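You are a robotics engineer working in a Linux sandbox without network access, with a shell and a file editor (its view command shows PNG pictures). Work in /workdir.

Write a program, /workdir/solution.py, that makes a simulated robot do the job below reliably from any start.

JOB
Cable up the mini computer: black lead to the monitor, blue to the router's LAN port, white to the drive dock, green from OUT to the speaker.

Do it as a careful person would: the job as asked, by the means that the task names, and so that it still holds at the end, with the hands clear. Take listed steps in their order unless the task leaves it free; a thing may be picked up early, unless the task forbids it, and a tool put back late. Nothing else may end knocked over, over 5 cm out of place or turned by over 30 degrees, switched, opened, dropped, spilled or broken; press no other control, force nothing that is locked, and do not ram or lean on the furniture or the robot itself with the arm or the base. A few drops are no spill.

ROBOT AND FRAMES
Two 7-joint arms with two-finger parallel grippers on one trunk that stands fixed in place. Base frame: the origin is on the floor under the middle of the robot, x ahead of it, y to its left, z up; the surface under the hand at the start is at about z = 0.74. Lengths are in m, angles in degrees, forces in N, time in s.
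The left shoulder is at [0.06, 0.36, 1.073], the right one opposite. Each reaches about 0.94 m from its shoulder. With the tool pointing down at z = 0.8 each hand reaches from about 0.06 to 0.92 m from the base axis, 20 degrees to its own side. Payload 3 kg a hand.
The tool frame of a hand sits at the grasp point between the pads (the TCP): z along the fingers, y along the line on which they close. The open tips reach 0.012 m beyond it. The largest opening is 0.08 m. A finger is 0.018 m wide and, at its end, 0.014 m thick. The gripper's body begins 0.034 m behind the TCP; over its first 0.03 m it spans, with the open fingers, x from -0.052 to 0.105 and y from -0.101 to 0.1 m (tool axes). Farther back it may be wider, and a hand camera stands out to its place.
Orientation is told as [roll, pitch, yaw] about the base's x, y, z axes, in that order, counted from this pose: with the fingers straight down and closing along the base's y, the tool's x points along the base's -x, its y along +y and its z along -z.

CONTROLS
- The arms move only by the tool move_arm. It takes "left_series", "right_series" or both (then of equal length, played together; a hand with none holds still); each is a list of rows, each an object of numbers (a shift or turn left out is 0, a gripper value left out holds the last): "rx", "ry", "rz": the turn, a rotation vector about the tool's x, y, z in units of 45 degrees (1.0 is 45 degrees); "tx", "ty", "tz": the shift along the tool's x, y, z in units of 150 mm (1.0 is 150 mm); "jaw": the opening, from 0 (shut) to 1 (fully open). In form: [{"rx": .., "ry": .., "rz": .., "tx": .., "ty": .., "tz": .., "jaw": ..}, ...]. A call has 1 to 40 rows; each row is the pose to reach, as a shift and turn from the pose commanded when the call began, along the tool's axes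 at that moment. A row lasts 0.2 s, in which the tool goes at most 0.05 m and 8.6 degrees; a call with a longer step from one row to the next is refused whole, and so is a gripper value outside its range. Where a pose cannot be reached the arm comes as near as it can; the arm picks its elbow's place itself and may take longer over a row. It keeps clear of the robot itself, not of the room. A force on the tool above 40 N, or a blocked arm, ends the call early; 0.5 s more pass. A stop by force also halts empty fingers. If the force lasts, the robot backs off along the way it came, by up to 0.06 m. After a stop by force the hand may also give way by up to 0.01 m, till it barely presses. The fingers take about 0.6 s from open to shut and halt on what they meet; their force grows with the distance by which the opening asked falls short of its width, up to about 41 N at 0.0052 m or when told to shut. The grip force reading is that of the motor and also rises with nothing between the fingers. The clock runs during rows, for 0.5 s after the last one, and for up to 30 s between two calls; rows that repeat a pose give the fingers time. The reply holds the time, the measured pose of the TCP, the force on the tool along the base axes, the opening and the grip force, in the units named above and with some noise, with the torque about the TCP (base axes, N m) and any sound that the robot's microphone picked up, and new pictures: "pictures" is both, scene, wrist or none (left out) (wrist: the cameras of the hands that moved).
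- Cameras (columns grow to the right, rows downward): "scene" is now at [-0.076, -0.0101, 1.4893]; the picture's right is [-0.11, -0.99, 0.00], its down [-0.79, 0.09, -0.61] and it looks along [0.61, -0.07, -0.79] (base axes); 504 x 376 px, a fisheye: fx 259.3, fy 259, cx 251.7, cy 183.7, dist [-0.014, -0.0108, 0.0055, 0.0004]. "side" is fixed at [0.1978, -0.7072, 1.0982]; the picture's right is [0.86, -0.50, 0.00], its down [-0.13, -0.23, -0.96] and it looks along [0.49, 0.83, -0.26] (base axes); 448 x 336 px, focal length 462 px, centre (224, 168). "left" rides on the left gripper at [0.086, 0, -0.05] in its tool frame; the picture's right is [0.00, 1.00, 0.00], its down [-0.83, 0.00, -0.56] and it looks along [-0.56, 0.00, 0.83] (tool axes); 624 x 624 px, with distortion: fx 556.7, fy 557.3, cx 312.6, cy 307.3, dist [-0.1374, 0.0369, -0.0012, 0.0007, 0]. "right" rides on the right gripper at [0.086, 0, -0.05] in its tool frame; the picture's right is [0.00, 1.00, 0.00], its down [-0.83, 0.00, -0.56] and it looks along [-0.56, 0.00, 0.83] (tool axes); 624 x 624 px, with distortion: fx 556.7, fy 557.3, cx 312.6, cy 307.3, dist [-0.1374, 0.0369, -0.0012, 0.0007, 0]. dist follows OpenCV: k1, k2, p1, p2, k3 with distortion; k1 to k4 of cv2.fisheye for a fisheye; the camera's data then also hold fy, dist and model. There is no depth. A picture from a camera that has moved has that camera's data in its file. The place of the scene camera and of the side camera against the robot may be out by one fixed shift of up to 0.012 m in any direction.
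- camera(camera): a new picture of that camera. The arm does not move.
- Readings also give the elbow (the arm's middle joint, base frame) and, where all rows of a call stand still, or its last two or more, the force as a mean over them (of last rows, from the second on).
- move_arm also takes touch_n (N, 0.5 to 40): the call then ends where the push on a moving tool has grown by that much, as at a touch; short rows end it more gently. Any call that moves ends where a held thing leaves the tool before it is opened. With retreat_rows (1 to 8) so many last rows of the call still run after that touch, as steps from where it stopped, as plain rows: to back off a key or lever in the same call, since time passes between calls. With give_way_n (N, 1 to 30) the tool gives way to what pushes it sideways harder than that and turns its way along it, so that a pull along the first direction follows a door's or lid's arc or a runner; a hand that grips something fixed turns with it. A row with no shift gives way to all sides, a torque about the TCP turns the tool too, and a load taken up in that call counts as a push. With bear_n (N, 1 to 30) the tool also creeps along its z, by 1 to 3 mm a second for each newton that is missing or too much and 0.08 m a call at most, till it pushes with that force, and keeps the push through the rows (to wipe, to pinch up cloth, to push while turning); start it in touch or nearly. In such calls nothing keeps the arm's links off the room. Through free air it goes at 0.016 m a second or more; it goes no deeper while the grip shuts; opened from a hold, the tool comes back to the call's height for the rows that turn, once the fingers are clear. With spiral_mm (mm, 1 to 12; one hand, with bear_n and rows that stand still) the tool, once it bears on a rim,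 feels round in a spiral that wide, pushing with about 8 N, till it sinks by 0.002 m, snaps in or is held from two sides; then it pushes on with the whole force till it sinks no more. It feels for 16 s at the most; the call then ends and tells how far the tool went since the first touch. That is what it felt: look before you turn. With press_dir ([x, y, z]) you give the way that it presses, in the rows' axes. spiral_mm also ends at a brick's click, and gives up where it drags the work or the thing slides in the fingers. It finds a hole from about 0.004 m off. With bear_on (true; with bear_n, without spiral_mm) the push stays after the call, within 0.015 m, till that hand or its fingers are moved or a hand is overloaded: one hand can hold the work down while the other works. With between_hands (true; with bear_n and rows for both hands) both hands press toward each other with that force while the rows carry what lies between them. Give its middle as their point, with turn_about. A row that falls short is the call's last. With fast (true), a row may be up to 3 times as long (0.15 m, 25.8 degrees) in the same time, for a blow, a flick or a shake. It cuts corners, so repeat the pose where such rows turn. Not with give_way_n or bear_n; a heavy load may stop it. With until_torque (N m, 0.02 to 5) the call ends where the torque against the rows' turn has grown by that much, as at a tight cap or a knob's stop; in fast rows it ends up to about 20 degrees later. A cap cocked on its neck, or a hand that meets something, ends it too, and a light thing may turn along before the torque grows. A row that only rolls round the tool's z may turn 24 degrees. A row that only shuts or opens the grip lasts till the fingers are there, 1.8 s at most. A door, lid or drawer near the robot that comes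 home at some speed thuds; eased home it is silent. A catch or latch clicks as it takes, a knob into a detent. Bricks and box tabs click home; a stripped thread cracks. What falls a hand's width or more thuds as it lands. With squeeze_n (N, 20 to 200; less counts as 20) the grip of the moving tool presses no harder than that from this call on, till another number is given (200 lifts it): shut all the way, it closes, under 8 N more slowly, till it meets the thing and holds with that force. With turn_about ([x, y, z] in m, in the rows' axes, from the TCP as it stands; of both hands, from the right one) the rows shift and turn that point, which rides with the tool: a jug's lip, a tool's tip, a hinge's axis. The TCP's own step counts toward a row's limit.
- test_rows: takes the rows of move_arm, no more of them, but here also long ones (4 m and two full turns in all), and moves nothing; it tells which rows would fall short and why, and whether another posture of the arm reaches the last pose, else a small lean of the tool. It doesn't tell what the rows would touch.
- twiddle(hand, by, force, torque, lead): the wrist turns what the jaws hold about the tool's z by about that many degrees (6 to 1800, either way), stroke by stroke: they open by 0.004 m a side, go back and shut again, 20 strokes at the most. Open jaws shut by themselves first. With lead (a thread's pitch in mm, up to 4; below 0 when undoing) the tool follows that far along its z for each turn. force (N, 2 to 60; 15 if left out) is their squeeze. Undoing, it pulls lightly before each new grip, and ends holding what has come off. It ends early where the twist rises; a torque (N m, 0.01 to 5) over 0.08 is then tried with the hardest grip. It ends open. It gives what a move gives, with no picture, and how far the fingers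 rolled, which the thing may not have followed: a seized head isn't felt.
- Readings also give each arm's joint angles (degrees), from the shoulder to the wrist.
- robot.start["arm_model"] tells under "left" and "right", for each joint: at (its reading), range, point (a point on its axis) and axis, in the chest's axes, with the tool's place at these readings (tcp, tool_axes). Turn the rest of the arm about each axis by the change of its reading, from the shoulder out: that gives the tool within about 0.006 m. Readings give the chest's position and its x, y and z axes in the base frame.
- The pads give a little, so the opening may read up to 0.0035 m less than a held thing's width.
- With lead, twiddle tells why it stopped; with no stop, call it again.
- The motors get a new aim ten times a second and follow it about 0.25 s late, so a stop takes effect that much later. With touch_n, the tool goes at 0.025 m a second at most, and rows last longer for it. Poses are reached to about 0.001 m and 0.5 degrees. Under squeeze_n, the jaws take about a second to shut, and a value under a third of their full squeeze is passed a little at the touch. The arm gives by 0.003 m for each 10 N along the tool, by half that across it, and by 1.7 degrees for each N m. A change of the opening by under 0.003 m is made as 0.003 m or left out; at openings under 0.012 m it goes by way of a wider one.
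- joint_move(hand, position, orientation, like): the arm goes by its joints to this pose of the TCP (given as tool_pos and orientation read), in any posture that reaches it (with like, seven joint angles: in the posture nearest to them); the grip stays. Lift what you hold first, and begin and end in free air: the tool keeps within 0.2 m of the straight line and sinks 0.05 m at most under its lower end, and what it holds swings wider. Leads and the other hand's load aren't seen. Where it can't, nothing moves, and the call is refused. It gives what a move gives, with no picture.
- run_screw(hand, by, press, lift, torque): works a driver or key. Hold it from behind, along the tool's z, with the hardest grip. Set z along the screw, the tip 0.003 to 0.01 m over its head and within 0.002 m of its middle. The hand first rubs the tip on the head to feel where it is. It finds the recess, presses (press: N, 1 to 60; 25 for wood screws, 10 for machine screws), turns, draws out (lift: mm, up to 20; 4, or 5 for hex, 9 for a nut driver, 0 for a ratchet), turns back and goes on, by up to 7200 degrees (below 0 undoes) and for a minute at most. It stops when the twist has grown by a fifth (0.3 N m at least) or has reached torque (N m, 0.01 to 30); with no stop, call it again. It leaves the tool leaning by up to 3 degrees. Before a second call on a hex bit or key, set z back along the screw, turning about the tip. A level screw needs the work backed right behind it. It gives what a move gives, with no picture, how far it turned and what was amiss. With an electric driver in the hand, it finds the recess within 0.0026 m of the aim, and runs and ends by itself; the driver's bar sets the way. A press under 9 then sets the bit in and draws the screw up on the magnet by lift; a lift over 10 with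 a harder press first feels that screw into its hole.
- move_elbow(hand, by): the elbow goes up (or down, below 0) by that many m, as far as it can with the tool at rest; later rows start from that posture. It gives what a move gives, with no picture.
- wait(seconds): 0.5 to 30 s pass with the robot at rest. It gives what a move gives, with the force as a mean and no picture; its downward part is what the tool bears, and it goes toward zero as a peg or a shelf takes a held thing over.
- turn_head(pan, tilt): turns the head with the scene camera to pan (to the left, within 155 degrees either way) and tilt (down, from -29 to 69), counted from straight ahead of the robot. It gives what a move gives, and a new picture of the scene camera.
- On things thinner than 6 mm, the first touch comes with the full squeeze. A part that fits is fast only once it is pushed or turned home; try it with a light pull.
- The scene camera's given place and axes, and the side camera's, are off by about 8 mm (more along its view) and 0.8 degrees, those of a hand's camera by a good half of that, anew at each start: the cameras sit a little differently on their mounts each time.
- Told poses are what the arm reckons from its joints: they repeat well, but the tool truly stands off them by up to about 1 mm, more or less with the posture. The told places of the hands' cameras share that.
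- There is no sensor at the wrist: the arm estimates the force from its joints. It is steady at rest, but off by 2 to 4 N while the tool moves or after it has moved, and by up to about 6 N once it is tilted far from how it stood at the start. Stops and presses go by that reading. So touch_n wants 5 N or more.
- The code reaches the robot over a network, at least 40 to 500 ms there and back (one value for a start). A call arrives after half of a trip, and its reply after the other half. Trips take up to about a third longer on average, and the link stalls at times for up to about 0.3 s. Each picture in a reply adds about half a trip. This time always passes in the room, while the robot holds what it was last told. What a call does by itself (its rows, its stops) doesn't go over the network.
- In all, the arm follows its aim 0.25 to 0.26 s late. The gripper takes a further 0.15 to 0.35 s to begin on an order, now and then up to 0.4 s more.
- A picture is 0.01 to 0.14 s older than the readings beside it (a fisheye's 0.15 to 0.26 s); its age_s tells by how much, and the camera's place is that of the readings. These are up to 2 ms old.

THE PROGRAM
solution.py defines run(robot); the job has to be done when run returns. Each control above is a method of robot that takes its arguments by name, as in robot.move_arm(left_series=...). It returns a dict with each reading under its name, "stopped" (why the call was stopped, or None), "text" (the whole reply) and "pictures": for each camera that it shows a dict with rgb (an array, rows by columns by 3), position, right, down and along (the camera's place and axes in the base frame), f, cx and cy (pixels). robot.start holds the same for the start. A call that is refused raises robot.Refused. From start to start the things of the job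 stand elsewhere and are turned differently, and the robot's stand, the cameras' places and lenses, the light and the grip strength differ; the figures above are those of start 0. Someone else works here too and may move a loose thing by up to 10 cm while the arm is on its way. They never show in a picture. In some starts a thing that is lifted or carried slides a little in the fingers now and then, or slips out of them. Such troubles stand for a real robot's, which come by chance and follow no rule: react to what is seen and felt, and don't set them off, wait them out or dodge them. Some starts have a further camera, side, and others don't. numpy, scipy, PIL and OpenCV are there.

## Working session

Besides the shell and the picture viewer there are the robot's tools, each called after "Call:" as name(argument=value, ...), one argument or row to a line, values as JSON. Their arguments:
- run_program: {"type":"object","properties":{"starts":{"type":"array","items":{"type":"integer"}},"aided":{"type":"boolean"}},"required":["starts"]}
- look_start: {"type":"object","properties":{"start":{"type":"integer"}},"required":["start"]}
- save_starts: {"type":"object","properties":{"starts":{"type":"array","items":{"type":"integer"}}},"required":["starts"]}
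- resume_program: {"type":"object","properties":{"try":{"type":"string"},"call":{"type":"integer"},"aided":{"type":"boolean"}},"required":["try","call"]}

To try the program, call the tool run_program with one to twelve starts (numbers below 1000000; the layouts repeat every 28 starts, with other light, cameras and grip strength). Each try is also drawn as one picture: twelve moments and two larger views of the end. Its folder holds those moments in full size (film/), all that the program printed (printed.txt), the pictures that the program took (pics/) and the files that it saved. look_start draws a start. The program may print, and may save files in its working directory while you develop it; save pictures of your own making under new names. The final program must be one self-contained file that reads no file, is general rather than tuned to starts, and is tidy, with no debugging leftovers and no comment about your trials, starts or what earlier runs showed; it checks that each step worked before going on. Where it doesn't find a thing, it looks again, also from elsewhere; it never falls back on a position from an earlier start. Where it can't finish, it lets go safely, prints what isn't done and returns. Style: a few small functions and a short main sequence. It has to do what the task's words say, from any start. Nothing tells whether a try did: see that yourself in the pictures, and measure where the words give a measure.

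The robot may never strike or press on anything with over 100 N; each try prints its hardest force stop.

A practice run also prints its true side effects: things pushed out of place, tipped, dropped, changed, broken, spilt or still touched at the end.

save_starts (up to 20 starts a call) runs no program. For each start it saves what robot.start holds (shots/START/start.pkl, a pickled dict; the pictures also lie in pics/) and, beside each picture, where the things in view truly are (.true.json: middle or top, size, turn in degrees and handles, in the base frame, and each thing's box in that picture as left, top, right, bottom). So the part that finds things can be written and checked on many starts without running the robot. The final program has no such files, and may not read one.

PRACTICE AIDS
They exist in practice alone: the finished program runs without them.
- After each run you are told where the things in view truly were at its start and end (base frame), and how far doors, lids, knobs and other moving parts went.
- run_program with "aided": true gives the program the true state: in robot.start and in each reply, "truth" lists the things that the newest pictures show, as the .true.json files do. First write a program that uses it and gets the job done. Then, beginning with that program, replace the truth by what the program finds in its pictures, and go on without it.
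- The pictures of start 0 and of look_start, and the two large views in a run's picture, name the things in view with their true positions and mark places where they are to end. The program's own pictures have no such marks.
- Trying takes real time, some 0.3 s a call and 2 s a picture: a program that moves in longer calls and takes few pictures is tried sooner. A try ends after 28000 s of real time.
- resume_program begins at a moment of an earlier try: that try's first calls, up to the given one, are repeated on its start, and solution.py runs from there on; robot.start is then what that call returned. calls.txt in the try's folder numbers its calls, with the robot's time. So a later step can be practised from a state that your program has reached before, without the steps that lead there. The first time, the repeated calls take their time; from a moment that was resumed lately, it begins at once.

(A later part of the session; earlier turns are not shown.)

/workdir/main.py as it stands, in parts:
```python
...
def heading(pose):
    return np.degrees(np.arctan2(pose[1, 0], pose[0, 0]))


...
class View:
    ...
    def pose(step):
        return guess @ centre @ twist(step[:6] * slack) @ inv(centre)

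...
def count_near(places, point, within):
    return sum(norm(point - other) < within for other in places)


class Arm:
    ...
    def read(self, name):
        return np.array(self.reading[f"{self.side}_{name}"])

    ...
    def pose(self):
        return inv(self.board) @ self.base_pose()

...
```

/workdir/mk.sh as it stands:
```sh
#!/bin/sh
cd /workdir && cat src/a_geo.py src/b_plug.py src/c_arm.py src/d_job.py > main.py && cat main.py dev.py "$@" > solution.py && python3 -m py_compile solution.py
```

```bash
cd /workdir && cat src/b_plug.py
```

```text
# ---------------------------------------------------------------- seeing the plugs
HUE_ON_TABLE = dict.fromkeys((WHITE_HUE, METAL_HUE), (-2.5, 0, 2.5))      # against beige instead of teal
MAT_GRID = lattice(np.arange(-0.29, 0.03, 0.001), np.arange(-0.5, 0.5, 0.001), [0.005])[:, :, 0]
# how far a guessed pose may be off: along x, y, z and about x, y, z
LEVEL = (0.01, 0.01, 0.0003, 0.1, 0.1, 20)
ASKEW = (0.005, 0.003, 0.003, 8, 8, 8)
IN_HAND = (0.0015, 0.0003, 0.002, 3, 5, 0.3)
IN_SOCKET = (0.001, 0.001, 0.0005, 1, 1, 1)


def middle(plug):
    return place(plug, (-BODY / 2, 0, 0))


def angles(plug):
    """Roll, pitch (nose down) and yaw."""
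    return Rotation.from_matrix(plug[:3, :3]).as_euler("xyz", degrees=True)


def loft(*rings):
    """Points round a row of rounded rectangles, each given as x, width, height and corner radius."""
    angle = np.radians(np.add.outer([0, 90, 180, 270], [0.1, 30, 60, 89.9]).ravel())
    way = np.c_[np.cos(angle), np.sin(angle)]
    return np.concatenate([np.c_[np.full(16, x), np.sign(way) * (np.array([w, h]) / 2 - r) + r * way]
                           for x, w, h, r in rings])


def plug_parts(lead, nose=True):
    """The convex parts of a plug, each with the colour weights that show it (None: it only hides others)."""
    w, h, tail = lead.width, lead.height, -BODY - RELIEF
    end = (w - 0.0014, h - 0.0014, 0.0013)
    parts = [(loft((0, *end), (-0.0007, w, h, 0.002), (0.0007 - BODY, w, h, 0.002), (-BODY, *end)), lead.hue),
             (loft((-BODY, 0.008, 0.008, 0.004), (tail, 0.0055, 0.0055, 0.00275)), lead.hue),
             (loft((tail, 0.004, 0.004, 0.002), (tail - 0.01, 0.006, 0.006, 0.003)), None)]
    if nose:                                  # its sides mirror the mat, so that only its top shows
        length, w, h = lead.nose
        parts.append((lattice([0, length], [-w / 2, w / 2], [h / 2 if w != h else 0]).reshape(-1, 3), METAL_HUE))
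    return parts


def outline(view, pose, parts, covers):
    """The plug's visible outline: points (plug frame), outward normals in the picture, and colour weights."""
    clouds = [place(pose, cloud) for cloud, _ in parts] + list(covers)
    pixels = [view.project(cloud).astype(np.float32) for cloud in clouds]
    hulls = [cv2.convexHull(p, returnPoints=False)[:, 0] for p in pixels]
    shapes = [p[hull] for p, hull in zip(pixels, hulls)]
    eye = view.pose[:3, 3]
    hides_beyond = [0] * len(parts) + [norm(cover - eye, axis=1).min() + 0.008 for cover in covers]
    found = []
    for k, (cloud, hue) in enumerate(parts):
        if hue is None:
            continue
        ring = np.r_[hulls[k], hulls[k][0]]
        run = np.r_[0, np.cumsum(norm(np.diff(pixels[k][ring], axis=0), axis=1))]
        along = np.arange(0, run[-1], 3.0)
        points = np.array([np.interp(along, run, axis) for axis in cloud[ring].T]).T
        sides = np.diff(pixels[k][ring], axis=0)[np.searchsorted(run, along, "right") - 1]
        normals = sides[:, ::-1] * [1, -1] / norm(sides, axis=1, keepdims=True)
        rays = place(pose, points) - eye
        for point, normal, pixel, far, teal in zip(points, normals, view.project(eye + rays).tolist(), norm(rays, axis=1),
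                                                   on_mat(eye - rays * eye[2] / rays[:, 2:])):
            if not any(far > hides_beyond[other] and cv2.pointPolygonTest(shape, pixel, True) > -2
                       for other, shape in enumerate(shapes) if other != k):
                found.append([*point, *normal, *(hue if teal else HUE_ON_TABLE.get(hue, hue))])
    return np.split(np.reshape(found, (-1, 8)), [3, 5], axis=1)


def find_edges(view, pixels, normals, hues, reach):
    """For each outline point: how far out the best edge lies (pixels), and how strong it is."""
    steps = np.arange(-reach - 3, reach + 3.1, 0.5)
    at = (pixels[:, None] + steps[:, None] * normals[:, None]).astype(np.float32)
    side = (normals[:, None, ::-1] * [1, -1]).astype(np.float32)
    colour = np.mean([view.at(at + k * side) for k in (-1, 0, 1)], axis=0)
    fall = np.nan_to_num(-2 * gaussian_filter1d((colour * hues[:, None]).sum(-1), 2, order=1))
    best = 5 + (fall * np.exp(-(steps / reach) ** 2 / 2))[:, 5:-5].argmax(1)
    a, b, c = (fall[np.arange(len(best)), best + k] for k in (-1, 0, 1))
    return steps[best] + 0.5 * np.clip((a - c) / np.minimum(2 * (a - 2 * b + c), -1e-6), -1, 1), b


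def fit_plug(views, parts, guess, slack, reaches=(14, 10, 6, 4, 2.5), covers=()):
    """Fit a plug's outline near a guessed pose. Gives the pose and the share of the outline that lies on edges."""
    slack = np.r_[slack[:3], np.radians(slack[3:])]
    x = np.zeros(4 + 2 * len(views))          # the change of pose, then a small shift for each further view
    centre = frame((-BODY / 2, 0, 0))

    def pose(step):
        return guess @ centre @ twist(step[:6] * slack) @ inv(centre)

    def pixels(step):
        plug, shifts = pose(step), np.r_[0, 0, step[6:] / 2].reshape(-1, 2)
        return [view.project(place(plug, line[0])) + shift for view, line, shift in zip(views, lines, shifts)]

    def across(step):
        return np.concatenate([(at * line[1]).sum(1) for at, line in zip(pixels(step), lines)])

    for reach in reaches:
        lines = [outline(view, pose(x), parts, covers) for view in views]
        if not all(12 < len(line[0]) < 2000 for line in lines):
            return guess, 0
        out, strength = np.hstack([find_edges(view, at, *line[1:], reach) for view, at, line in zip(views, pixels(x), lines)])
        weight, start, unit = np.clip(strength / 0.1, 0, 1), across(x), np.eye(len(x))
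        slope = np.array([across(x + 0.001 * e) - start for e in unit]).T / 0.001
        change = np.zeros(len(x))
        for spread in np.geomspace(reach, reach / 4, 5):
            w = weight / (1 + ((slope @ change - out) / spread) ** 2) / spread
            change = np.linalg.solve(slope.T * w @ slope + unit, slope.T * w @ out - x)
        x = x + change
    return pose(x), np.mean(weight * (abs(across(x) - start - out) < 1.5))


def best_fits(views, parts, guesses, *options):
    return sorted((fit_plug(views, parts, guess, *options) for guess in guesses), key=lambda fit: -fit[1])


def colour_masks(view):
    """The pixels that may belong to each lead, going by their colour as against the mat's."""
    floor = np.nan_to_num(view.sample(MAT_GRID))
    mat = np.median(floor[tealness(floor) >= min(tealness(floor).max(), 0.9)], axis=0)
    r, g, b = cv2.split(cv2.GaussianBlur(view.colour - mat, (0, 0), 1))
    bare = ((abs(r - g) < 0.14) & (abs(b - g) < 0.14)).astype(np.float32)
    light = g - cv2.GaussianBlur(g * bare, (0, 0), 20) / (cv2.GaussianBlur(bare, (0, 0), 20) + 0.001)
    blue, green = b - g > 0.2, (b - g < -0.25) & (r - g < 0.15)
    grey = (r - g > 0.14) & ~blue & ~green
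    black, white = grey & (light < 0.15), grey & (light > 0) & (b - g > -0.085)
    return {"black": black, "blue": blue, "white": white, "green": green, "any": black | blue | white | green}


class Survey:
    """What board-frame views show on the mat: the loose plugs as (lead, pose), and where anything lies."""

    def __init__(self, views, leads, around=(0, 0, 0), radius=1):
        self.views, self.masks = views, [colour_masks(view) for view in views]
        near = norm((MAT_GRID - around)[..., :2], axis=-1) < radius
        found = [(score, lead, pose) for lead in leads
                 for pose, score in find_plugs(views, lead, near & self.shows(MAT_GRID, lead.name, 0))]
        self.plugs = []
        for _, lead, pose in sorted(found, key=lambda f: -f[0]):
            if all(norm(middle(pose) - middle(other)) > 0.009 for _, other in self.plugs):
                self.plugs.append((lead, pose))

    def shows(self, points, name, unseen):
        """Whether each point lies on the mask of this name in every view."""
        return np.all([map_coordinates(masks[name], np.moveaxis(view.project(points)[..., ::-1], -1, 0), order=0, cval=unseen)
                       for view, masks in zip(self.views, self.masks)], axis=0)

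    def clutter(self, points):
        """The share of these points at which something may lie."""
        return self.shows(points, "any", 1).mean()


def find_plugs(views, lead, mask):
    """The plugs, as (pose, score), at the thick places of a lead's colour on the mat grid."""
    thick = cv2.GaussianBlur(cv2.distanceTransform(mask.astype(np.uint8), cv2.DIST_L2, 5), (0, 0), 2)
    thick[(thick < 2.8) | (MAT_GRID[..., 0] > -0.012)] = 0
    _, blobs, sizes, _ = cv2.connectedComponentsWithStats((thick > 0).astype(np.uint8))
    thick[sizes[blobs, cv2.CC_STAT_AREA] > 2500] = 0           # far too large: the floor or a device
    thick[np.isin(blobs, np.r_[blobs[0], blobs[:, 0], blobs[:, -1]])] = 0
    thick[~on_mat(MAT_GRID)] /= 4                              # tried last
    plugs = []
    for _ in range(10):
        if not thick.any():
            break
        seed = MAT_GRID[np.unravel_index(thick.argmax(), thick.shape)]
        pose, score = find_lie(views, lead, seed)
        thick[norm(MAT_GRID - seed, axis=-1) < 0.012] = 0
        if score > 0.55 and 0.001 < middle(pose)[2] < 0.025:
            plugs.append((pose, score))
            local = place(inv(frame(middle(pose), heading(pose))), MAT_GRID)
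            thick[(abs(local[..., 0]) < 0.03) & (abs(local[..., 1]) < lead.width / 2 + 0.003)] = 0
    return plugs


def find_lie(views, lead, seed):
    """How a plug lies near this place: flat, unless on its side or askew fits clearly better."""
    length, width, height = lead.nose
    on_side = lead._replace(width=lead.height, height=lead.width, nose=(length, height, width))
    shapes = {0: lead} if on_side == lead else {0: lead, 90: on_side}
    fits = []
    for roll, shape in shapes.items():
        guesses = [frame((*seed[:2], shape.height / 2), yaw) @ frame((BODY / 2, 0, 0)) for yaw in range(0, 360, 30)]
        guesses = [pose for pose, _ in best_fits(views[-1:], plug_parts(shape), guesses, LEVEL, (18, 10, 5))[:3]]
        pose, score = best_fits(views, plug_parts(shape), guesses, LEVEL, (10, 6, 4, 2.5))[0]
        fits.append((pose @ frame(roll=roll), score - roll / 1500))
    for roll, shape in [*shapes.items()] * 2 * (len(views) - 1):
        pose, score = max(fits, key=lambda fit: fit[1])
        if score < 0.9:
            guesses = [pose @ frame(roll=turn - angles(pose)[0]) for turn in (0, 25, -25)]
            guesses.append(guesses[0] @ frame((-BODY, 0, 0), 180))
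            pose, score = best_fits(views, plug_parts(shape), guesses, ASKEW)[0]
            fits.append((pose @ frame(roll=roll), score - 0.08 - roll / 3000))
    pose, score = max(fits, key=lambda fit: fit[1])
    period = 90 * len(shapes)
    pose = pose @ frame(roll=-period * round(angles(pose)[0] / period))
    lowest = place(pose, plug_parts(lead)[0][0])[:, 2].min()
    return frame((0, 0, np.clip(-lowest, 0, 0.003))) @ pose, score
```

```bash
cd /workdir && cat src/c_arm.py
```

```text
# ---------------------------------------------------------------- room for the hand
ACROSS = np.linspace(-1, 1, 5)
HAND = np.concatenate([part.reshape(-1, 3) for part in (
    lattice(0.021 * ACROSS, np.linspace(-0.088, 0.088, 23), [-0.034]),             # the gripper's body
    lattice(0.021 * ACROSS, [-0.101, 0.101], [-0.045, -0.07]),
    lattice([-0.052, -0.04, -0.029], 0.018 * ACROSS, [-0.045, -0.082]),            # the box on its far side
    lattice([0.095], 0.021 * ACROSS, [-0.049]),                                    # the camera
    lattice([0.11], 0.021 * ACROSS, [-0.069]))])


def finger_points(opening, heights=(0.012, 0.003, -0.006, -0.012, -0.018, -0.026)):
    """Points in both fingers, which grow thicker toward the gripper's body."""
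    points = lattice(0.009 * ACROSS, (ACROSS + 1) / 2, heights).reshape(-1, 3)
    points[:, 1] = opening / 2 + points[:, 1] * np.interp(points[:, 2], (-0.026, -0.008), (0.026, 0.014))
    return np.r_[points, points * (1, -1, 1)]


def box(low, high, pose=np.eye(4)):
    return inv(pose), np.array(low), np.array(high)


def plug_box(lead, pose, below=0):
    w, h = lead.width / 2, lead.height / 2
    return box((-BODY - RELIEF / 2, -w, -h - below), (lead.nose[0], w, h), pose)


EQUIPMENT = [box((0, low, -1), (0.1, high, top)) for low, high, top in DEVICES] + [
    box((-0.007, -0.35, -1), (0, 0.37, 0.008)),                                    # the cradles' lips
    box((0.06, -0.35, -1), (0.1, 0.37, 0.2))]                                      # screen, aerials, drive


def distances(points, boxes):
    """How far each point stays outside all the boxes; below 0 inside one."""
    into, low, high = (np.array(part) for part in zip(*boxes))
    local = points @ into[:, :3, :3].transpose(0, 2, 1) + into[:, None, :3, 3]
    return np.maximum(low[:, None] - local, local - high[:, None]).max(2).min(0)


def clearance(points, boxes):
    return distances(points, boxes).min()


# ---------------------------------------------------------------- the arms
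class Trouble(Exception):
    """A step did not work out."""


class Notes:
    """What both arms have found out so far."""

    def __init__(self):
        self.used = {}                        # the sockets that a plug was pushed into, and by which arm
        self.home = {}                        # those in which it was heard to snap home, and how deep it first looked
        self.pushes = Counter()               # how often the plug in each socket was pushed again
        self.doubted = []                     # places where a plug seemed to lie but could not be taken
        self.tried = []                       # places where the fingers were sent to take a plug
        self.left_at = None                   # where a loose plug last left the fingers

    def is_home(self, name, depth):
        """Whether the plug now seen at this depth has snapped home and not come out since."""
        if name in self.home and self.home[name] is None:
            self.home[name] = depth
        return name in self.home and depth > max(self.home[name] - 0.0013, -0.004)


def count_near(places, point, within):
    return sum(norm(point - other) < within for other in places)


class Arm:
    """One arm with its camera. Its poses are given in the board frame."""

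    def __init__(self, robot, side, board, notes):
        self.robot, self.side, self.board, self.notes, self.reading = robot, side, board, notes, robot.start
        self.sign = 1 if side == "left" else -1
        self.shoulder = np.add(robot.start["chest position"], (0.06, 0.36 * self.sign, 0))
        self.mount = inv(self.base_pose()) @ camera_pose(robot.start["pictures"][side])
        self.other, self.parked, self.snapped = None, False, False
        self.lead = self.held = None          # the lead in the fingers, and its plug's pose in the tool frame

    def read(self, name):
        return np.array(self.reading[f"{self.side}_{name}"])

    def base_pose(self):
        roll, pitch, yaw = self.read("orientation")
        return hand_frame(self.read("tool_pos"), yaw, -pitch, roll)

    def pose(self):
        return inv(self.board) @ self.base_pose()

    def shifted(self, x=0, y=0, z=0):
        return frame((x, y, z)) @ self.pose()

    def send(self, rows, **options):
        try:
            self.reading = self.robot.move_arm(**{self.side + "_series": rows}, **options)
        except self.robot.Refused as refusal:
            raise Trouble(f"a move was refused: {refusal}")
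        self.snapped |= bool(re.search(r"heard:.*(snap|click)", self.reading["text"]))
        return self.reading

    def grip(self, opening):
        self.send([{"jaw": opening / 0.08}] * 3)

    def move(self, *poses, step=0.035, jaw=None, **options):
        """Go through the poses. Unless a touch is expected, being stopped or falling short raises Trouble."""
        path = steps([self.pose(), *poses], step)
        for first in range(1, len(path), 39):
            rows = [untwist(inv(self.pose()) @ pose) / np.repeat([0.15, np.pi / 4], 3) for pose in path[first:first + 39]]
            rows = [dict(zip(("tx", "ty", "tz", "rx", "ry", "rz"), row.tolist())) for row in rows + rows[-1:]]
            reply = self.send([row if jaw is None else {**row, "jaw": jaw / 0.08} for row in rows], **options)
            miss = untwist(inv(self.pose()) @ path[first:first + 39][-1])
            if reply["stopped"] or norm(miss[:3]) > 0.008 or norm(miss[3:]) > 0.06:
                if "touch_n" in options:
                    return
                raise Trouble(f"the {self.side} arm did not get there ({reply['stopped'] or 'out of reach'})")

    def travel(self, pose, **options):
        """Go there over the top of everything on the mat, with the other arm out of the way."""
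        self.other.park()
        self.parked = False
        self.move(*self.route(pose), **options)

    def route(self, pose):
        """The poses to pass on the way: high enough for the hand to turn, and never the way round that winds the wrist."""
        for height in (0.1, 0.13, 0.16, 0.2):
            ends = [self.pose(), pose.copy()]
            for end in ends:
                end[0, 3], end[2, 3] = min(end[0, 3], -0.11), max(end[2, 3], height)
            yaws = [hand_yaw(end) for end in ends]
            if np.ptp(yaws) > 150:
                ends.insert(1, hand_frame(sum(ends)[:3, 3] / 2, np.mean(yaws)))
            if min(clearance(place(passed, HAND), EQUIPMENT) for passed in steps(ends)) > 0.012:
                break
        return [*ends, pose]

    def swing(self, position, orientation, like):
        with suppress(self.robot.Refused):
            self.reading = self.robot.joint_move(hand=self.side, position=np.array(position).tolist(),
                                                 orientation=np.array(orientation).tolist(), like=np.array(like).tolist())

    def park(self):
        """Wait at the side. Going there by its joints unwinds the arm and keeps its elbow from swinging out."""
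        if self.parked:
            return
        for x, z in ((-0.15, 0.2), (-0.28, 0.15)):
            with suppress(Trouble):
                self.move(*self.route(self.shifted(min(x - self.pose()[0, 3], 0), 0, max(z - self.pose()[2, 3], 0))))
                break
        position = (0.48, 0.34 if self.sign > 0 else -0.42, 1.1)
        if self.pose()[0, 3] < -0.12 and self.pose()[2, 3] > 0.12:
            self.swing(position, (0, 0, 0), self.robot.start[f"{self.side}_joint angles"])
        if norm(self.read("tool_pos") - position) > 0.02:
            self.move(*self.route(inv(self.board) @ hand_frame(position)))
        self.parked = True

    def raise_elbow(self):
        """The elbow wanders to one side over many moves: bring it back above the arm."""
        j = self.read("joint angles")
        if abs(j[2]) > 25:
            self.swing(self.read("tool_pos"), self.read("orientation"), (j[0] + j[2], j[1], 0, j[3], 0, j[5], j[6]))

    def snap(self):
        return self.robot.camera(camera=self.side)["pictures"][self.side]

    def look(self):
        return View(self.snap(), self.pose() @ self.mount)

    def out_of_sight(self, point):
        """How far a point in the tool frame lies below the lower margin of the picture, as a slope."""
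        lens = self.robot.start["pictures"][self.side]
        _, down, along = place(inv(self.mount), point)
        return max(down / along - (len(lens["rgb"]) - 8 - lens["cy"]) / lens["fy"], 0)

    def aimed(self, target, distance, yaw=0, tilt=0, roll=0):
        """The tool pose from which the camera looks at the target."""
        turned = hand_frame((0, 0, 0), yaw, tilt, roll)
        for far in np.arange(distance, 0.6, 0.02):
            pose = self.in_reach(frame(target - place(turned @ self.mount, (0, 0, far))) @ turned)
            if clearance(place(pose, np.r_[HAND, finger_points(0.03)]), EQUIPMENT) > 0.015:
                break
        return pose

    def in_reach(self, pose):
        """The pose, drawn level toward the shoulder as far as the arm needs."""
        way = (place(inv(self.board), self.shoulder) - pose[:3, 3]) * (1, 1, 0)
        return min((frame(way * share) @ pose for share in np.arange(0, 0.3, 0.01)),
                   key=lambda near: max(self.strain(near), 0.975))

    def strain(self, pose):
        """How hard a pose is to reach; above 1 it is beyond the arm's length or the turn of its wrist."""
        pose = self.board @ pose
        wrist = place(pose, (0, 0, -0.207)) - self.shoulder
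        along = wrist @ pose[:3, 2]
        turn = (hand_yaw(pose) - np.degrees(np.arctan2(wrist[1], wrist[0]))) * self.sign
        return max(np.hypot(along, np.sqrt(wrist @ wrist - along ** 2) - 0.088) / 0.7, turn / 108, turn / -150)


def locate_board(robot):
    """The board's rough pose from the first pictures, or else from a look round with the head."""
    pictures = robot.start["pictures"]
    for pan in (0, 25, -25, None):
        board, score = find_board([View(p, camera_pose(p)) for name, p in pictures.items() if name != "side"])
        if score > 0.4:
            return board
        if pan is not None:
            pictures = robot.turn_head(pan=pan, tilt=40)["pictures"]
    raise Trouble("the mat with the devices was not found")


def calibrate(arm):
    """Find the board from above, then fit the camera's mount to the sockets as seen from several sides."""
    for attempt in range(3):
        with suppress(Trouble):
            arm.travel(arm.aimed((-0.1, (0.24 - 0.06 * attempt) * arm.sign, 0), 0.5, tilt=-10), jaw=0.08)
        board, score = find_board([View(arm.snap(), arm.base_pose() @ arm.mount)])
        if score > 0.3:
            arm.board = board
        shots = []
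        for y, distance, yaw, tilt, roll in ((0.07, 0.28, 0, 33, 0), (0.02, 0.17, 0, 28, 0), (0.07, 0.25, 35, 20, 0),
                                             (0.07, 0.27, 0, 15, -20), (0.07, 0.25, -35, 20, 0), (0.09, 0.3, 0, 0, 0)):
            with suppress(Trouble):
                arm.move(arm.aimed((0, y * arm.sign, SOCKET_Z + 0.008), distance, yaw, tilt, roll * arm.sign))
            shots.append((arm.snap(), arm.base_pose()))
        mount, board, agreeing = adjust_camera(shots, arm.mount, arm.board)
        if agreeing >= 20:
            arm.mount, arm.board = mount, board
            return
    raise Trouble(f"the {arm.side} camera did not find the sockets")


# ---------------------------------------------------------------- choosing a grip
Grasp = namedtuple("Grasp", "cost arm pose opening firm")      # firm: good for plugging in, not just for shifting


def seat(name):
    return frame((0, SOCKETS[name].y, SOCKET_Z))


def firm_style(name):
    """The hand's tilts and how far back it may hold the plug, best first. The tall speaker needs it leant far back."""
    return ((30,), (0.023,)) if name == "speaker" else ((15, 21, 27), (0.018, 0.021, 0.015))


def firm_pose(plug, name, roll=0):
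    tilts, backs = firm_style(name)
    return grip_pose(plug @ frame((-backs[0], 0, 0)), tilts[0], roll)


def grip_pose(hold, tilt, roll=0, opening=0.02, tip_gap=0.0015):
    """The tool pose for a frame on a plug's axis, with the fingertips just past that axis or just above the mat."""
    pose = hold @ frame(roll=roll) @ hand_frame((0, 0, 0), 0, tilt)
    lowest = place(pose, finger_points(opening, [0.012]))[:, 2].min()
    return pose @ frame((0, 0, min((tip_gap - lowest) / pose[2, 2], -0.008)))


def section(lead, pose):
    """The width of a plug's body at this pose in the tool frame, and how far the pads reach past its upper edges."""
    corners = place(pose, lattice([-BODY / 2], np.array([-1, 1]) * (lead.width / 2 - 0.002),
                                  np.array([-1, 1]) * (lead.height / 2 - 0.002)).reshape(-1, 3))
    upper = corners[corners[:, 2].argsort()[:2]]
    return np.ptp(corners[:, 1]) + 0.004, 0.012 - upper[:, 2].max() if abs(np.diff(upper[:, 1])) > 0.005 else 0


def grip_options(plug, lead, name, cramped):
    """Ways to hold a plug as (cost, pose, opening, firm). Near the devices the hand must roll away from them.

    In a cramped place it may also lean, and stand at an angle to the plug, which the jaws then turn into line."""
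    tilts, backs = firm_style(name)
    ways = []
    for tilt, back, roll, gap in product(tilts, backs, range(-6, 7), (0.0015, 0.0035) if lead.height > 0.013 else [0.0015]):
        cost = 0.3 * (tilt - tilts[0]) + 300 * abs(back - backs[0]) + 500 * (gap - 0.0015) + 0.15 * abs(roll)
        ways.append((cost, plug @ frame((-back, 0, 0)), tilt, roll, gap, True))
    stances = product((0, 25, -25, 50, -50), (0, 30)) if cramped else [(0, 0)]
    for (skew, tilt), back, flip, roll, gap in product(stances, (0.015, 0.022, 0.009), (0, 180), range(-20, 21, 4),
                                                       (0.001, 0.0045, 0.015)):
        cost = 15 + 300 * abs(back - 0.015) + 500 * gap + flip / 45 + (abs(skew) + tilt) / 10
        ways.append((cost, frame(place(plug, (-back, 0, 0)), heading(plug) + flip + skew), tilt, roll, gap, False))
    for (cost, hold, tilt, roll, gap, firm), play in product(ways, (0.003, 0.005, 0.008)):
        opening = section(lead, inv(grip_pose(hold, tilt, roll)) @ plug)[0] + play + 0.04 * abs(hold[:3, 1] @ plug[:3, 0])
        pose = grip_pose(hold, tilt, roll, opening, gap)
        if firm or section(lead, inv(pose) @ plug)[1] > 0.001:
            yield cost + 0.25 * abs(roll) - 250 * min(play, 0.006), pose, opening, firm


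def choose_grasp(arms, survey, lead, plug, name, cramped=False):
    """The best way for one of the arms to take this plug; None if there is no room for any."""
    notes, grasps = arms[0].notes, []
    others = [plug_box(*thing) for thing in survey.plugs if thing[1] is not plug]
    seated = [(other, seat(used)) for other in LEADS for used in other.sockets if used in notes.used and used != name]
    others += [plug_box(*thing, below=SOCKET_Z) for thing in seated]
    cords = [box((-0.075, -0.007, -1), (0, 0.007, 0.003), pose) for _, pose in seated]
    for cost, pose, opening, firm in grip_options(plug, lead, name, cramped):
        hand, fingers = place(pose, HAND), place(pose, finger_points(opening))
        hand_room, finger_room = clearance(hand, EQUIPMENT + others), clearance(fingers, EQUIPMENT + others)
        if hand_room < 0.002 or finger_room < -0.001 or hand[:, 2].min() < 0.009:
            continue
        if cords:
            cost += 4000 * max(0.003 - clearance(np.r_[hand, fingers], cords), 0)
        tips = place(pose, finger_points(opening + 0.002, [0.012]))
        if len(survey.views) > 1:
            cost += 100 * survey.clutter(tips) * (1 if tips[:, 2].min() < 0.003 else 0.3)
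        cost += 10 * count_near(notes.tried, pose[:3, 3], 0.003) - 1000 * (min(hand_room, 0.004) + min(finger_room, 0.003))
        for arm in arms:
            strain = max(arm.strain(pose), arm.strain(seat(name) @ inv(plug) @ pose) if firm else 0)
            unseen = firm * arm.out_of_sight(place(inv(pose) @ plug, (0, 0, lead.height / 2)))
            if strain < 1:
                grasps.append(Grasp(cost + 10 * max(strain, 0.85) + min(400 * unseen, 8), arm, pose, opening, firm))
    if not grasps and not cramped:
        return choose_grasp(arms, survey, lead, plug, name, cramped=True)
    return min(grasps, key=lambda grasp: grasp.cost, default=None)


def release_pose(spot, held):
    """The tool pose that sets a held plug down at the spot, or tips it toward that as far as the hand can roll."""
    fingers = inv(held)[:3, 2]
    roll = np.degrees(np.arctan2(fingers[1], -fingers[2]))
    pose = spot @ frame(roll=np.clip(roll, -38, 38) - roll) @ inv(held)
    lowest = place(pose, np.r_[HAND, finger_points(0.026)])[:, 2].min()
    return frame((0, 0, max(0.002 - lowest, 0.001))) @ pose, abs(roll)


def choose_release(arm, survey, plug, name):
    """Where to put down a held plug, close to where it lay, so that a hand can then take it firmly."""
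    ground = lattice(np.arange(-0.054, 0.012, 0.003), np.arange(-0.027, 0.028, 0.003), [0]).reshape(-1, 3)
    own = [box((-0.06, -0.018, -1), (0.03, 0.018, 1), frame(middle(plug), heading(plug)))]
    choices = []
    for x, y, turn, flip in product(np.arange(-0.15, -0.06, 0.01), np.arange(-0.12, 0.121, 0.015), range(-60, 61, 15), (0, 180)):
        spot = frame((x, np.clip(middle(plug)[1] + y, -0.35, 0.35), arm.lead.height / 2), heading(plug) + turn)
        spot = spot @ frame((BODY / 2, 0, 0))
        pose, roll = release_pose(spot, arm.held @ frame(roll=flip))
        if roll > 110:
            continue
        regrip = firm_pose(spot, name, -3 * np.sin(np.radians(heading(spot))))
        strain = min(max(a.strain(regrip), a.strain(seat(name) @ inv(spot) @ regrip)) for a in (arm, arm.other))
        room = min(clearance(place(p, HAND), EQUIPMENT) for p in (regrip, pose))
        points = place(spot, ground)
        cost = 200 * survey.clutter(points[distances(points, own) > 0]) + 200 * norm(middle(spot) - middle(plug))
        cost += 0.2 * abs(turn) + 0.02 * abs(heading(spot)) + 0.2 * roll + 5000 * max(0.008 - room, 0)
        choices.append((cost + 500 * (max(strain - 0.96, 0) + max(arm.strain(pose) - 0.98, 0)), pose))
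    return min(choices, key=lambda choice: choice[0])[1]
```

```bash
cd /workdir && cat src/d_job.py
```

```text
# ---------------------------------------------------------------- handling a plug
def look_at(arm, target, distance, yaw=0, tilt=0):
    arm.travel(arm.aimed(target, distance, yaw, tilt), jaw=0.03)
    if distance > 0.3:
        arm.raise_elbow()
    return arm.look()


def search(arms, lead, name):
    """Look over the mat, from one place after another, for a plug of this lead that can be taken."""
    notes, side, choices = arms[0].notes, np.sign(SOCKETS[lead.sockets[0]].y), []
    looks = [(x, y * side, yaw) for x, yaw in ((-0.11, 0), (-0.16, 30)) for y in (0.08, 0.28, -0.08, -0.28)]
    if notes.left_at is not None:
        looks.insert(0, (-0.11, np.clip(notes.left_at[1], -0.28, 0.28), 0))
    for x, y, yaw in looks:
        arm = min(arms, key=lambda a: a.strain(hand_frame((x, y, 0.2))) - 0.1 * (not a.parked))
        survey = Survey([look_at(arm, (x, y, 0), 0.36, -yaw * arm.sign, -5)], [lead])
        for _, plug in survey.plugs:
            whole = survey.views[0].covers(place(plug, lattice([-0.045, 0.018], [-0.01, 0.01], [0]).reshape(-1, 3)))
            grasp = whole and choose_grasp(arms, survey, lead, plug, name)
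            if grasp:
                doubts = count_near(notes.doubted, middle(plug), 0.03)
                choices.append((doubts + 0.5 * (not grasp.firm) + norm(middle(plug) - seat(name)[:3, 3]) / 2, grasp, plug, survey))
        if any(choice[0] < 1 for choice in choices):
            break
    if not choices:
        raise Trouble(f"no loose {lead.name} plug was seen that could be taken")
    return min(choices, key=lambda choice: choice[0])[1:]


def inspect(arm, lead, plug, yaw, name):
    """Look closely at a plug from its side and along it. Gives its pose and the way to take it."""
    target = middle(plug)
    turn = (75, 45, 100)[count_near(arm.notes.doubted, target, 0.03) % 3]
    aside = look_at(arm, target, 0.18, yaw - np.copysign(turn, yaw if abs(yaw) > 30 else -arm.sign))
    along = look_at(arm, target, 0.17, yaw, 8)
    for views in ([along, aside], [along], [aside]):
        survey = Survey(views, LEADS, target, 0.065)
        for owner, pose in sorted(survey.plugs, key=lambda thing: norm(middle(thing[1]) - target)):
            if owner is lead and norm(middle(pose) - target) < 0.03:
                grasp = choose_grasp([arm], survey, lead, pose, name)
                if grasp:
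                    return pose, grasp
    arm.notes.doubted.append(target)
    raise Trouble(f"on a closer look there is no {lead.name} plug to be taken here")


def lower_fingers(arm, pose):
    """Come down gently to this pose; where a finger lands on something, try a little to either side."""
    height = 0.038
    for aside in (0, 0.0014, -0.0014):
        goal = pose @ frame((0, aside, 0))
        arm.move(frame((0, 0, height)) @ goal)
        arm.move(goal, step=0.004, touch_n=7)
        short = arm.pose()[2, 3] - goal[2, 3]
        if short < 0.0025:
            return
        height = short + 0.004
        arm.move(arm.shifted(z=0.004))
    raise Trouble("the fingers came down on something")


def take(arm, lead, plug, grasp):
    """Come down over the plug and shut the jaws on it."""
    arm.notes.tried.append(grasp.pose[:3, 3])
    arm.travel(frame((0, 0, 0.045)) @ grasp.pose, jaw=grasp.opening)
    lower_fingers(arm, grasp.pose)
    arm.lead, arm.held, arm.snapped = lead, inv(grasp.pose) @ plug, False
    arm.grip(0)
    check_grip(arm, grasp.firm)
    if arm.read("finger_gap") < lead.width + 0.004:           # the jaws have turned it into line
        arm.held = frame(yaw=90 - (heading(arm.held) + 90) % 180) @ arm.held


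def check_grip(arm, firm=True):
    gap, lead = arm.read("finger_gap"), arm.lead
    least, most = (lead.width, lead.width) if firm else (lead.height, np.hypot(lead.width, BODY + RELIEF))
    if not least - 0.003 < gap < most + 0.0005:
        raise Trouble(f"the {lead.name} plug is not between the fingers")


def carry(arm, *plug_poses):
    arm.move(*[pose @ inv(arm.held) for pose in plug_poses], step=0.022)
    check_grip(arm)


def lift(arm):
    """Raise the held plug off the mat and draw it back to where the hand can turn."""
    plug = arm.pose() @ arm.held
    up = frame((0, 0, 0.024)) @ plug
    carry(arm, frame((0, 0, 0.012)) @ plug, up, frame((min(-0.115 - middle(plug)[0], 0), 0, 0.005)) @ up)


def face_devices(arm):
    """Turn the held plug toward the devices. The hand stands upright for this, or its wrist would wind up."""
    pose = arm.pose()
    upright = hand_frame(pose[:3, 3] + (0, 0, 0.005), hand_yaw(pose))
    carry(arm, upright @ arm.held, arm.in_reach(hand_frame((-0.118, pose[1, 3], 0.06))) @ arm.held)


def let_go(arm):
    """Open just enough to free the plug, and draw the hand away."""
    if arm.lead:
        arm.notes.left_at = arm.pose()[:3, 3]
        arm.grip(max(arm.read("finger_gap") + 0.0045, 0.0155))
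    arm.lead = arm.held = None
    clear = arm.pose() @ frame((0, 0, -0.022))
    arm.move(clear, frame((-0.015, 0, 0.03)) @ clear, step=0.02)


def shift(arm, release):
    """Lift the held plug a little and put it down with the tool at the release pose."""
    up, over = arm.shifted(z=0.02), frame((0, 0, 0.02)) @ release
    arm.move(up, frame(over[:3, 3] - up[:3, 3]) @ up, over, step=0.015)
    arm.move(release, step=0.006, touch_n=7)
    let_go(arm)


def fetch(arms, lead, name):
    """Take a loose plug of this lead in a firm grip, first shifting it if it lies badly. Gives the arm."""
    for _ in range(4):
        grasp, plug, overview = search(arms, lead, name)
        arm = grasp.arm
        plug, grasp = inspect(arm, lead, plug, hand_yaw(grasp.pose), name)
        take(arm, lead, plug, grasp)
        if grasp.firm:
            lift(arm)
            return arm
        shift(arm, choose_release(arm, overview, plug, name))
    raise Trouble(f"no firm grip on the {lead.name} plug")


def see_in_hand(arm):
    """Measure how the plug sits in the fingers, with the mat behind it."""
    y = (arm.pose() @ arm.held)[1, 3]
    carry(arm, arm.in_reach(frame((-0.105, y, 0.033), pitch=30) @ inv(arm.held)) @ arm.held)
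    half = arm.read("finger_gap") / 2
    pads = [lattice([-0.009, 0.009], [side * half, side * 0.03], [-0.006, 0.012]).reshape(-1, 3) for side in (-1, 1)]
    views, parts = [View(arm.snap(), arm.mount)], plug_parts(arm.lead, nose=False)
    held, score = fit_plug(views, parts, arm.held, IN_HAND, covers=pads)
    if score < 0.75:
        guesses = [held] + [frame((x, 0, 0.01), pitch=pitch) @ frame((0, 0, -0.01)) @ arm.held
                            for x, pitch in product((0, 0.005, -0.005), (0, 10, -10, 20, -20))]
        fits = [fit_plug(views, parts, guess, IN_HAND, covers=pads) for guess in guesses]
        held, score = max(fits, key=lambda fit: fit[1] - 0.3 * norm(untwist(inv(arm.held) @ fit[0])[3:]))
    if score < 0.45:
        raise Trouble(f"the {arm.lead.name} plug sits askew in the fingers")
    arm.held = held


def see_socket(arm, name):
    """Measure the pose that the plug must reach, by looking at the socket from both its sides."""
    nominal, sightings = seat(name)[:3, 3], []
    for side in (1, -1):
        arm.move(hand_frame(nominal + (-0.085, 0.03 * side * arm.sign, 0.044), tilt=28), step=0.022)
        view = arm.look()
        hole = find_hole(view, SOCKETS[name], nominal, 0.006)
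        if hole is not None:
            sightings.append((view, view.project(hole)))
    if not sightings:
        raise Trouble(f"the {name} socket was not seen")
    fit = least_squares(lambda d: np.concatenate([v.project(nominal + d) - at for v, at in sightings] + [d[:1] * 500]),
                        np.zeros(3), x_scale=0.001)
    return frame(nominal + fit.x)


def holds(arm):
    """Whether the held plug stays where it is under a light pull."""
    start = arm.pose()
    arm.move(arm.shifted(x=-0.0035), step=0.002, touch_n=15)
    if start[0, 3] - arm.pose()[0, 3] > 0.0025:
        return False
    arm.move(arm.shifted(x=0.002))
    return True


def push_home(arm, name, socket):
    """Push the held plug straight in; if it does not snap, feel for the hole and push harder. Tells whether it holds."""
    arm.notes.used[name] = arm
    arm.notes.home.pop(name, None)
    depth = -(inv(socket) @ arm.pose() @ arm.held)[0, 3]
    arm.move(arm.shifted(x=max(depth, 0) + 0.013), step=0.0015, touch_n=arm.lead.push)
    if not arm.snapped:
        arm.send([{}] * 3, bear_n=30, spiral_mm=3, press_dir=arm.pose()[0, :3].tolist())
    arm.snapped &= (fast := holds(arm))
    if arm.snapped:
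        arm.notes.home[name] = None
    return fast


def insert(arm, name):
    """Bring the held plug to the socket, plug it in and let go."""
    face_devices(arm)
    for _ in range(3):
        carry(arm, hand_frame((-0.11, SOCKETS[name].y, 0.062), tilt=10) @ arm.held)
        socket = see_socket(arm, name)
        carry(arm, socket @ frame((-0.085, 0, 0.008)))
        see_in_hand(arm)
        if clearance(place(seat(name) @ inv(arm.held), HAND), EQUIPMENT) < 0.001:
            raise Trouble("the hand would touch the device")
        carry(arm, socket @ frame((-0.075, 0, 0.004)), socket @ frame((-arm.lead.nose[0] - 0.015, 0, 0)))
        for gap in (0.007, 0.003):
            carry(arm, socket @ frame((-arm.lead.nose[0] - gap, 0, 0)))
        arm.notes.pushes[name] = 0
        if push_home(arm, name, socket) or not draw_back(arm):
            return let_go(arm)
    raise Trouble(f"the {arm.lead.name} plug did not go in")


def draw_back(arm):
    """Draw the held plug away from the socket, unless it sticks there. Tells whether it came free."""
    goal = arm.shifted(x=-0.025)
    arm.move(goal, step=0.004, touch_n=12)
    return arm.pose()[0, 3] < goal[0, 3] + 0.005


def push_again(arm, lead, name, plug):
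    """Take a plug that may stand out of its socket where it is, and push it home."""
    arm.notes.pushes[name] += 1
    take(arm, lead, plug, Grasp(0, arm, firm_pose(plug, name), lead.width + 0.005, True))
    push_home(arm, name, seat(name))
    let_go(arm)


def recover(arm):
    """Put down whatever the hand still holds, and take the arm away."""
    with suppress(Trouble):
        if arm.lead and arm.read("finger_gap") > 0.003 and arm.pose()[2, 3] > 0.028:
            arm.move(arm.shifted(x=min(-0.125 - arm.pose()[0, 3], 0)), step=0.01, touch_n=15)
            arm.move(hand_frame((*arm.pose()[:2, 3], 0.016), hand_yaw(arm.pose()), 15), step=0.006, touch_n=7)
    with suppress(Trouble):
        if arm.lead or arm.pose()[2, 3] < 0.08:
            let_go(arm)
    with suppress(Trouble):
        arm.park()


def see_seated(arm, lead, name):
    """The pose of this lead's plug in the socket, as seen from above; None if it is not there."""
    target = seat(name)[:3, 3] - (0.02, 0, 0)
    guesses = [seat(name) @ frame((-out, 0, 0)) for out in np.arange(0, lead.nose[0], 0.002)]
    for yaw, tilt in ((0, -10), (25, 0), (-25, 0)):
        views = [look_at(arm, target, 0.24, yaw, tilt)]
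        plug, score = best_fits(views, plug_parts(lead, nose=False), guesses, IN_SOCKET, (4, 3, 2.5))[0]
        if score > 0.45:
            return plug
    return None


def connect(arms, lead, name):
    """Work at this socket until a plug of this lead is seen to sit in it. Tells whether that came about."""
    notes = arms[0].notes
    notes.left_at = None
    for _ in range(8):
        try:
            plug = see_seated(notes.used[name], lead, name) if name in notes.used else None
            if plug is None:
                insert(fetch(arms, lead, name), name)
            elif notes.is_home(name, plug[0, 3]):
                return True
            elif notes.pushes[name] < 2:
                push_again(notes.used[name], lead, name, plug)
            else:
                return plug[0, 3] > -0.0015
        except Trouble as trouble:
            print(f"Trying again, {lead.name} lead to {name}: {trouble}.")
            for arm in arms:
                recover(arm)
    return False


def set_up(robot):
    board, notes = locate_board(robot), Notes()
    arms = left, right = Arm(robot, "left", board, notes), Arm(robot, "right", board, notes)
    left.other, right.other = right, left
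    calibrate(right)
    left.board = right.board
    calibrate(left)
    return arms


def run(robot):
    try:
        arms = set_up(robot)
    except Trouble as trouble:
        print(f"Not done: no lead is plugged in, as {trouble}.")
        return
    for _ in range(5):                        # handling one lead may unplug another: go round until nothing needs doing
        grips = len(arms[0].notes.tried)
        missing = [f"{lead.name} lead to {name}" for lead in LEADS for name in lead.sockets
                   if not connect(arms, lead, name)]
        if len(arms[0].notes.tried) == grips:
            break
    for arm in arms:
        with suppress(Trouble):
            arm.park()
    print(f"Not done: {', '.join(missing)}." if missing else "All four leads are plugged in at both ends.")
```

```bash
cd /workdir && cp main.py old/main_022.py && python3 - <<'E'
import re
p='src/c_arm.py'
s=open(p).read()
old="""        cost += 0.2 * abs(turn) + 0.02 * abs(heading(spot)) + 0.2 * roll + 5000 * max(0.008 - room, 0)
"""
new="""        cost += 0.2 * abs(turn) + 0.02 * abs(heading(spot)) + 0.2 * roll + 5000 * max(0.008 - room, 0)
        cost += 8 * max(count_near(arm.notes.tried, pose[:3, 3], 0.02) - 1, 0)      # there it was no good before
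"""
assert old in s
open(p,'w').write(s.replace(old,new))
E
./mk.sh && cat dev.py && cat x4.py && cat brief.py
```

```text
# ================================================================ development wrapper
import pickle, time, traceback
np.set_printoptions(precision=1,suppress=True,linewidth=200)
LOG=open('log.txt','a')
def log(*a): print(*a,file=LOG,flush=True)
def pz(P): 
    r=Rotation.from_matrix(P[:3,:3]).as_euler('xyz',degrees=True)
    return '(%.1f %.1f %.1f | %.1f %.1f %.1f)'%(*(P[:3,3]*1000),*r)
def tz(P): return pz(P@np.diag([-1.,1,-1,1]))
STATE={'n':0,'calls':0,'truth':None}
class Spy:
    def __init__(s,r): s._r=r; s.start=r.start; s.Refused=r.Refused
    def __getattr__(s,k):
        f=getattr(s._r,k)
        def g(**kw):
            STATE['calls']+=1
            L=f(**kw)
            if L.get('truth'): STATE['truth']=L['truth']
            return L
        return g
_send=Arm.send
def send(self,rows,**o):
    L=_send(self,rows,**o)
    extra=[l for l in L['text'].split('\n') if not l.startswith(('t:','left','right','chest','head','stop'))]
    F=self.board[:3,:3].T@self.read('contact_force')
    st=L['stopped'] or ''
    log(f"   #{STATE['calls']} t={L['t']:.0f}",self.side[0],len(rows),tz(self.pose()),'F',F,'gap %.1f'%(self.read('finger_gap')*1000),o.get('touch_n',''),'TOUCH' if 'changed by as much' in st else st[:200],extra or '','j',self.read('joint angles').round().astype(int)[[0,2,3,6]])
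    return L
Arm.send=send
def draw(view,parts,pose,covers=(),S=2,half=110,name='fit'):
    c=view.project(place(pose,[-0.015,0,0])).astype(int)
    pts,n,h=outline(view,pose,parts,list(covers))
    M=np.array([[S,0,-S*(c[0]-half)],[0,S,-S*(c[1]-half)]],float)
    im=cv2.warpAffine(np.ascontiguousarray(view.picture['rgb'][...,::-1]),M,(2*half*S,2*half*S),flags=cv2.INTER_CUBIC)
    for p in view.project(place(pose,pts)): cv2.circle(im,tuple(np.round((p-c+half)*S).astype(int)),1,(0,0,255),-1)
    cv2.imwrite(f"{name}_{view.picture['n']:03d}.jpg",im)
_look=Arm.snap
def snap(self):
    p=_look(self); n=STATE['calls']; p['n']=n
    pickle.dump(({a:b for a,b in p.items() if a!='rgb'},self.pose()@self.mount,self.mount,self.held,self.board,self.pose()),open(f"survey_{n:03d}.pkl",'wb'))
    return p
Arm.snap=snap
_fit=fit_plug
FITS=[]
def fit_plug(views,parts,guess,slack,reaches=(14,10,6,4,2.5),covers=()):
    r=_fit(views,parts,guess,slack,reaches,covers)
    if slack is IN_HAND or slack is IN_SOCKET: FITS.append((views[0],parts,guess,covers,r,'hand' if slack is IN_HAND else 'seat'))
    return r
def flush():
    for n in sorted({f[0].picture['n'] for f in FITS}):
        F=[f for f in FITS if f[0].picture['n']==n]; v,parts,guess,covers,r,kind=max(F,key=lambda f:f[4][1])
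        log('  fit',kind,f"#{n}",'change',pz(inv(F[0][2])@r[0]),'score %.2f (first %.2f of %d)'%(r[1],F[0][4][1],len(F)))
        draw(v,parts,r[0],covers,name=kind)
    FITS.clear()
_sv=Survey.__init__
def sv(self,views,*a):
    _sv(self,views,*a)
    log(f"  survey #{STATE['calls']}",*['%s(%.1f %.1f %.1f|%.0f %.0f %.0f)'%(l.name,*middle(p)*1000,*angles(p)) for l,p in self.plugs])
Survey.__init__=sv
_re=Arm.raise_elbow
def re_(self):
    a=self.read('joint angles'); n=STATE['calls']; _re(self)
    if STATE['calls']>n: log('  elbow',a.round(),'->',self.read('joint angles').round(),self.reading['stopped'])
Arm.raise_elbow=re_
def wrap(name,show=None):
    if name not in globals(): return
    f=globals()[name]
    def g(*a,**k):
        if not show: log('>',name,*[x.name if isinstance(x,Lead) else x.side if isinstance(x,Arm) else x for x in a if isinstance(x,(str,Lead,Arm))])
        try: r=f(*a,**k); flush()
        except Trouble as e:
            flush()
            if not getattr(e,'told',0): log('!!',name,f"#{STATE['calls']}",e)
            e.told=1; raise
        if show: log('  =',name,show(r,*a))
        return r
    globals()[name]=g
wrap('find_board',lambda r,*a:(pz(r[0]),round(float(r[1]),2)))
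wrap('adjust_camera',lambda r,sh,m,b:(pz(inv(m)@r[0]),pz(inv(b)@r[1]),pz(r[1]),r[2]))
wrap('see_socket',lambda r,*a:(a[1],pz(inv(seat(a[1]))@r)))
wrap('choose_grasp',lambda r,*a:r and f'{r.arm.side} {"firm" if r.firm else "loose"} cost {r.cost:.1f} {tz(r.pose)} open {r.opening*1000:.1f} strain {r.arm.strain(r.pose):.2f}')
wrap('choose_release',lambda r,arm,*a:'hand '+tz(r)+' plug '+pz(r@arm.held@frame((-BODY/2,0,0))))
wrap('see_in_hand',lambda r,arm:pz(np.diag([-1.,1,-1,1])@arm.held))
wrap('push_home',lambda r,arm,n,s,*a:(r,'SNAP' if arm.snapped else 'NO-SNAP',pz(inv(s)@arm.pose()@arm.held)))
def true_gap(arm,lead,name):
    arms=[arm]
    T=STATE['truth']
    if not T: return ''
    B=inv(arms[0].board); at=seat(name)[:3,3]
    P=[(place(B,t['centre']),t) for t in T if t['name']==lead.name+' plug']
    D=[(place(B,t['centre']),t) for t in T if t.get('size',[0])[0]>0.09 and 0.77<t['centre'][2]<0.85]
    if not P or not D: return ''
    p,t=min(P,key=lambda q:norm(q[0]-at)); d,u=min(D,key=lambda q:abs(q[0][1]-at[1]))
    return 'TRUE tip %.1f of %.1f (%s face %.1f)'%((p[0]+t['size'][2]/2-(d[0]-u['size'][1]/2))*1000,lead.nose[0]*1000,u['name'],(d[0]-u['size'][1]/2)*1000)
wrap('see_seated',lambda r,*a:(r is not None and pz(inv(seat(a[2]))@r),true_gap(*a)))
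for n in ('calibrate','take','insert','shift','connect','recover','push_again'): wrap(n)
_run=run
def run(robot):
    t=time.time()
    try: _run(Spy(robot))
    finally: log('END real %.0f s'%(time.time()-t))


# ================================================================ stress test: artificial drops and slides
RNG=None
FAULTS={'left':4}
_carry=carry
def carry(arm,*poses):
    global RNG
    if RNG is None: RNG=np.random.default_rng(int(abs(arm.robot.start['left_tool_pos'][0]*1e4+arm.robot.start['pictures']['left']['f']*1e3)))
    u=RNG.random()
    if FAULTS['left']>0 and u<0.06:
        FAULTS['left']-=1
        path=steps([arm.pose(),*[p@inv(arm.held) for p in poses]],0.022); k=RNG.integers(1,len(path)+1)
        if k>1: arm.move(*path[1:k],step=0.03)
        log('!! FAULT drop',arm.lead.name,f"#{STATE['calls']}",'plug',pz(arm.pose()@arm.held))
        arm.grip(arm.lead.width+0.006); arm.send([{}]*3); arm.grip(0)
    elif FAULTS['left']>0 and u<0.08:
        FAULTS['left']-=1
        d=RNG.normal(size=3)*(0.002,0.002,5)
        log('!! FAULT slide',arm.lead.name,f"#{STATE['calls']}",d*(1000,1000,1))
        arm.held=frame((d[0],0,d[1]+0.008),pitch=d[2])@frame((0,0,-0.008))@arm.held
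    _carry(arm,*poses)
import sys,re
for r in sys.argv[1:]:
    L=open(r+'/log.txt').read().split('\n'); out=[]; cur=None; seen=[]
    for l in L:
        if l.startswith('> insert'): cur=l.split(); out.append('\n  %s %-14s'%(cur[2][0],' '.join(cur[3:])))
        elif 'fit hand' in l:
            m=re.search(r'#(\d+) change \((.*?)\) score (\S+) \(first \S+ of (\d+)',l); out.append(' #%s[%s]%s%s'%(m[1],m[2],m[3],'*' if m[4]!='1' else ''))
        elif 'stopped in row' in l and 'sank' in l or 'felt round' in l: out.append(' spiral')
        elif '= push_home' in l: out.append(' '+('SNAP' if "'SNAP" in l else 'nosnap')+('' if 'True' in l else '-loose'))
        elif l.startswith('> shift'): out.append(' +shift')
        elif l.startswith('> push_again'): out.append('\n    AGAIN')
        elif l.startswith('!!'): out.append('\n    '+l[:140])
        elif '= see_seated' in l:
            m=re.search(r'\(\'?\(?(-?[\d.]+) ',l); t=re.search(r'tip (\S+) of (\S+)',l)
            seen.append((m[1] if m else 'None')+('/%.0f'%(float(t[1])-float(t[2])) if t else ''))
        elif l.startswith('END'): out.append('\n  '+l)
        elif 'adjust_camera' in l: out.append(' cal '+l.split(',')[-1].strip(') '))
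        if re.search('heard: (?!snap)',l): out.append(' <%s %s>'%(l.split()[0],re.search('heard: ([a-z, ]+)',l)[1]))
    print('==',r,''.join(out),'last seen',*seen[-8:])
```

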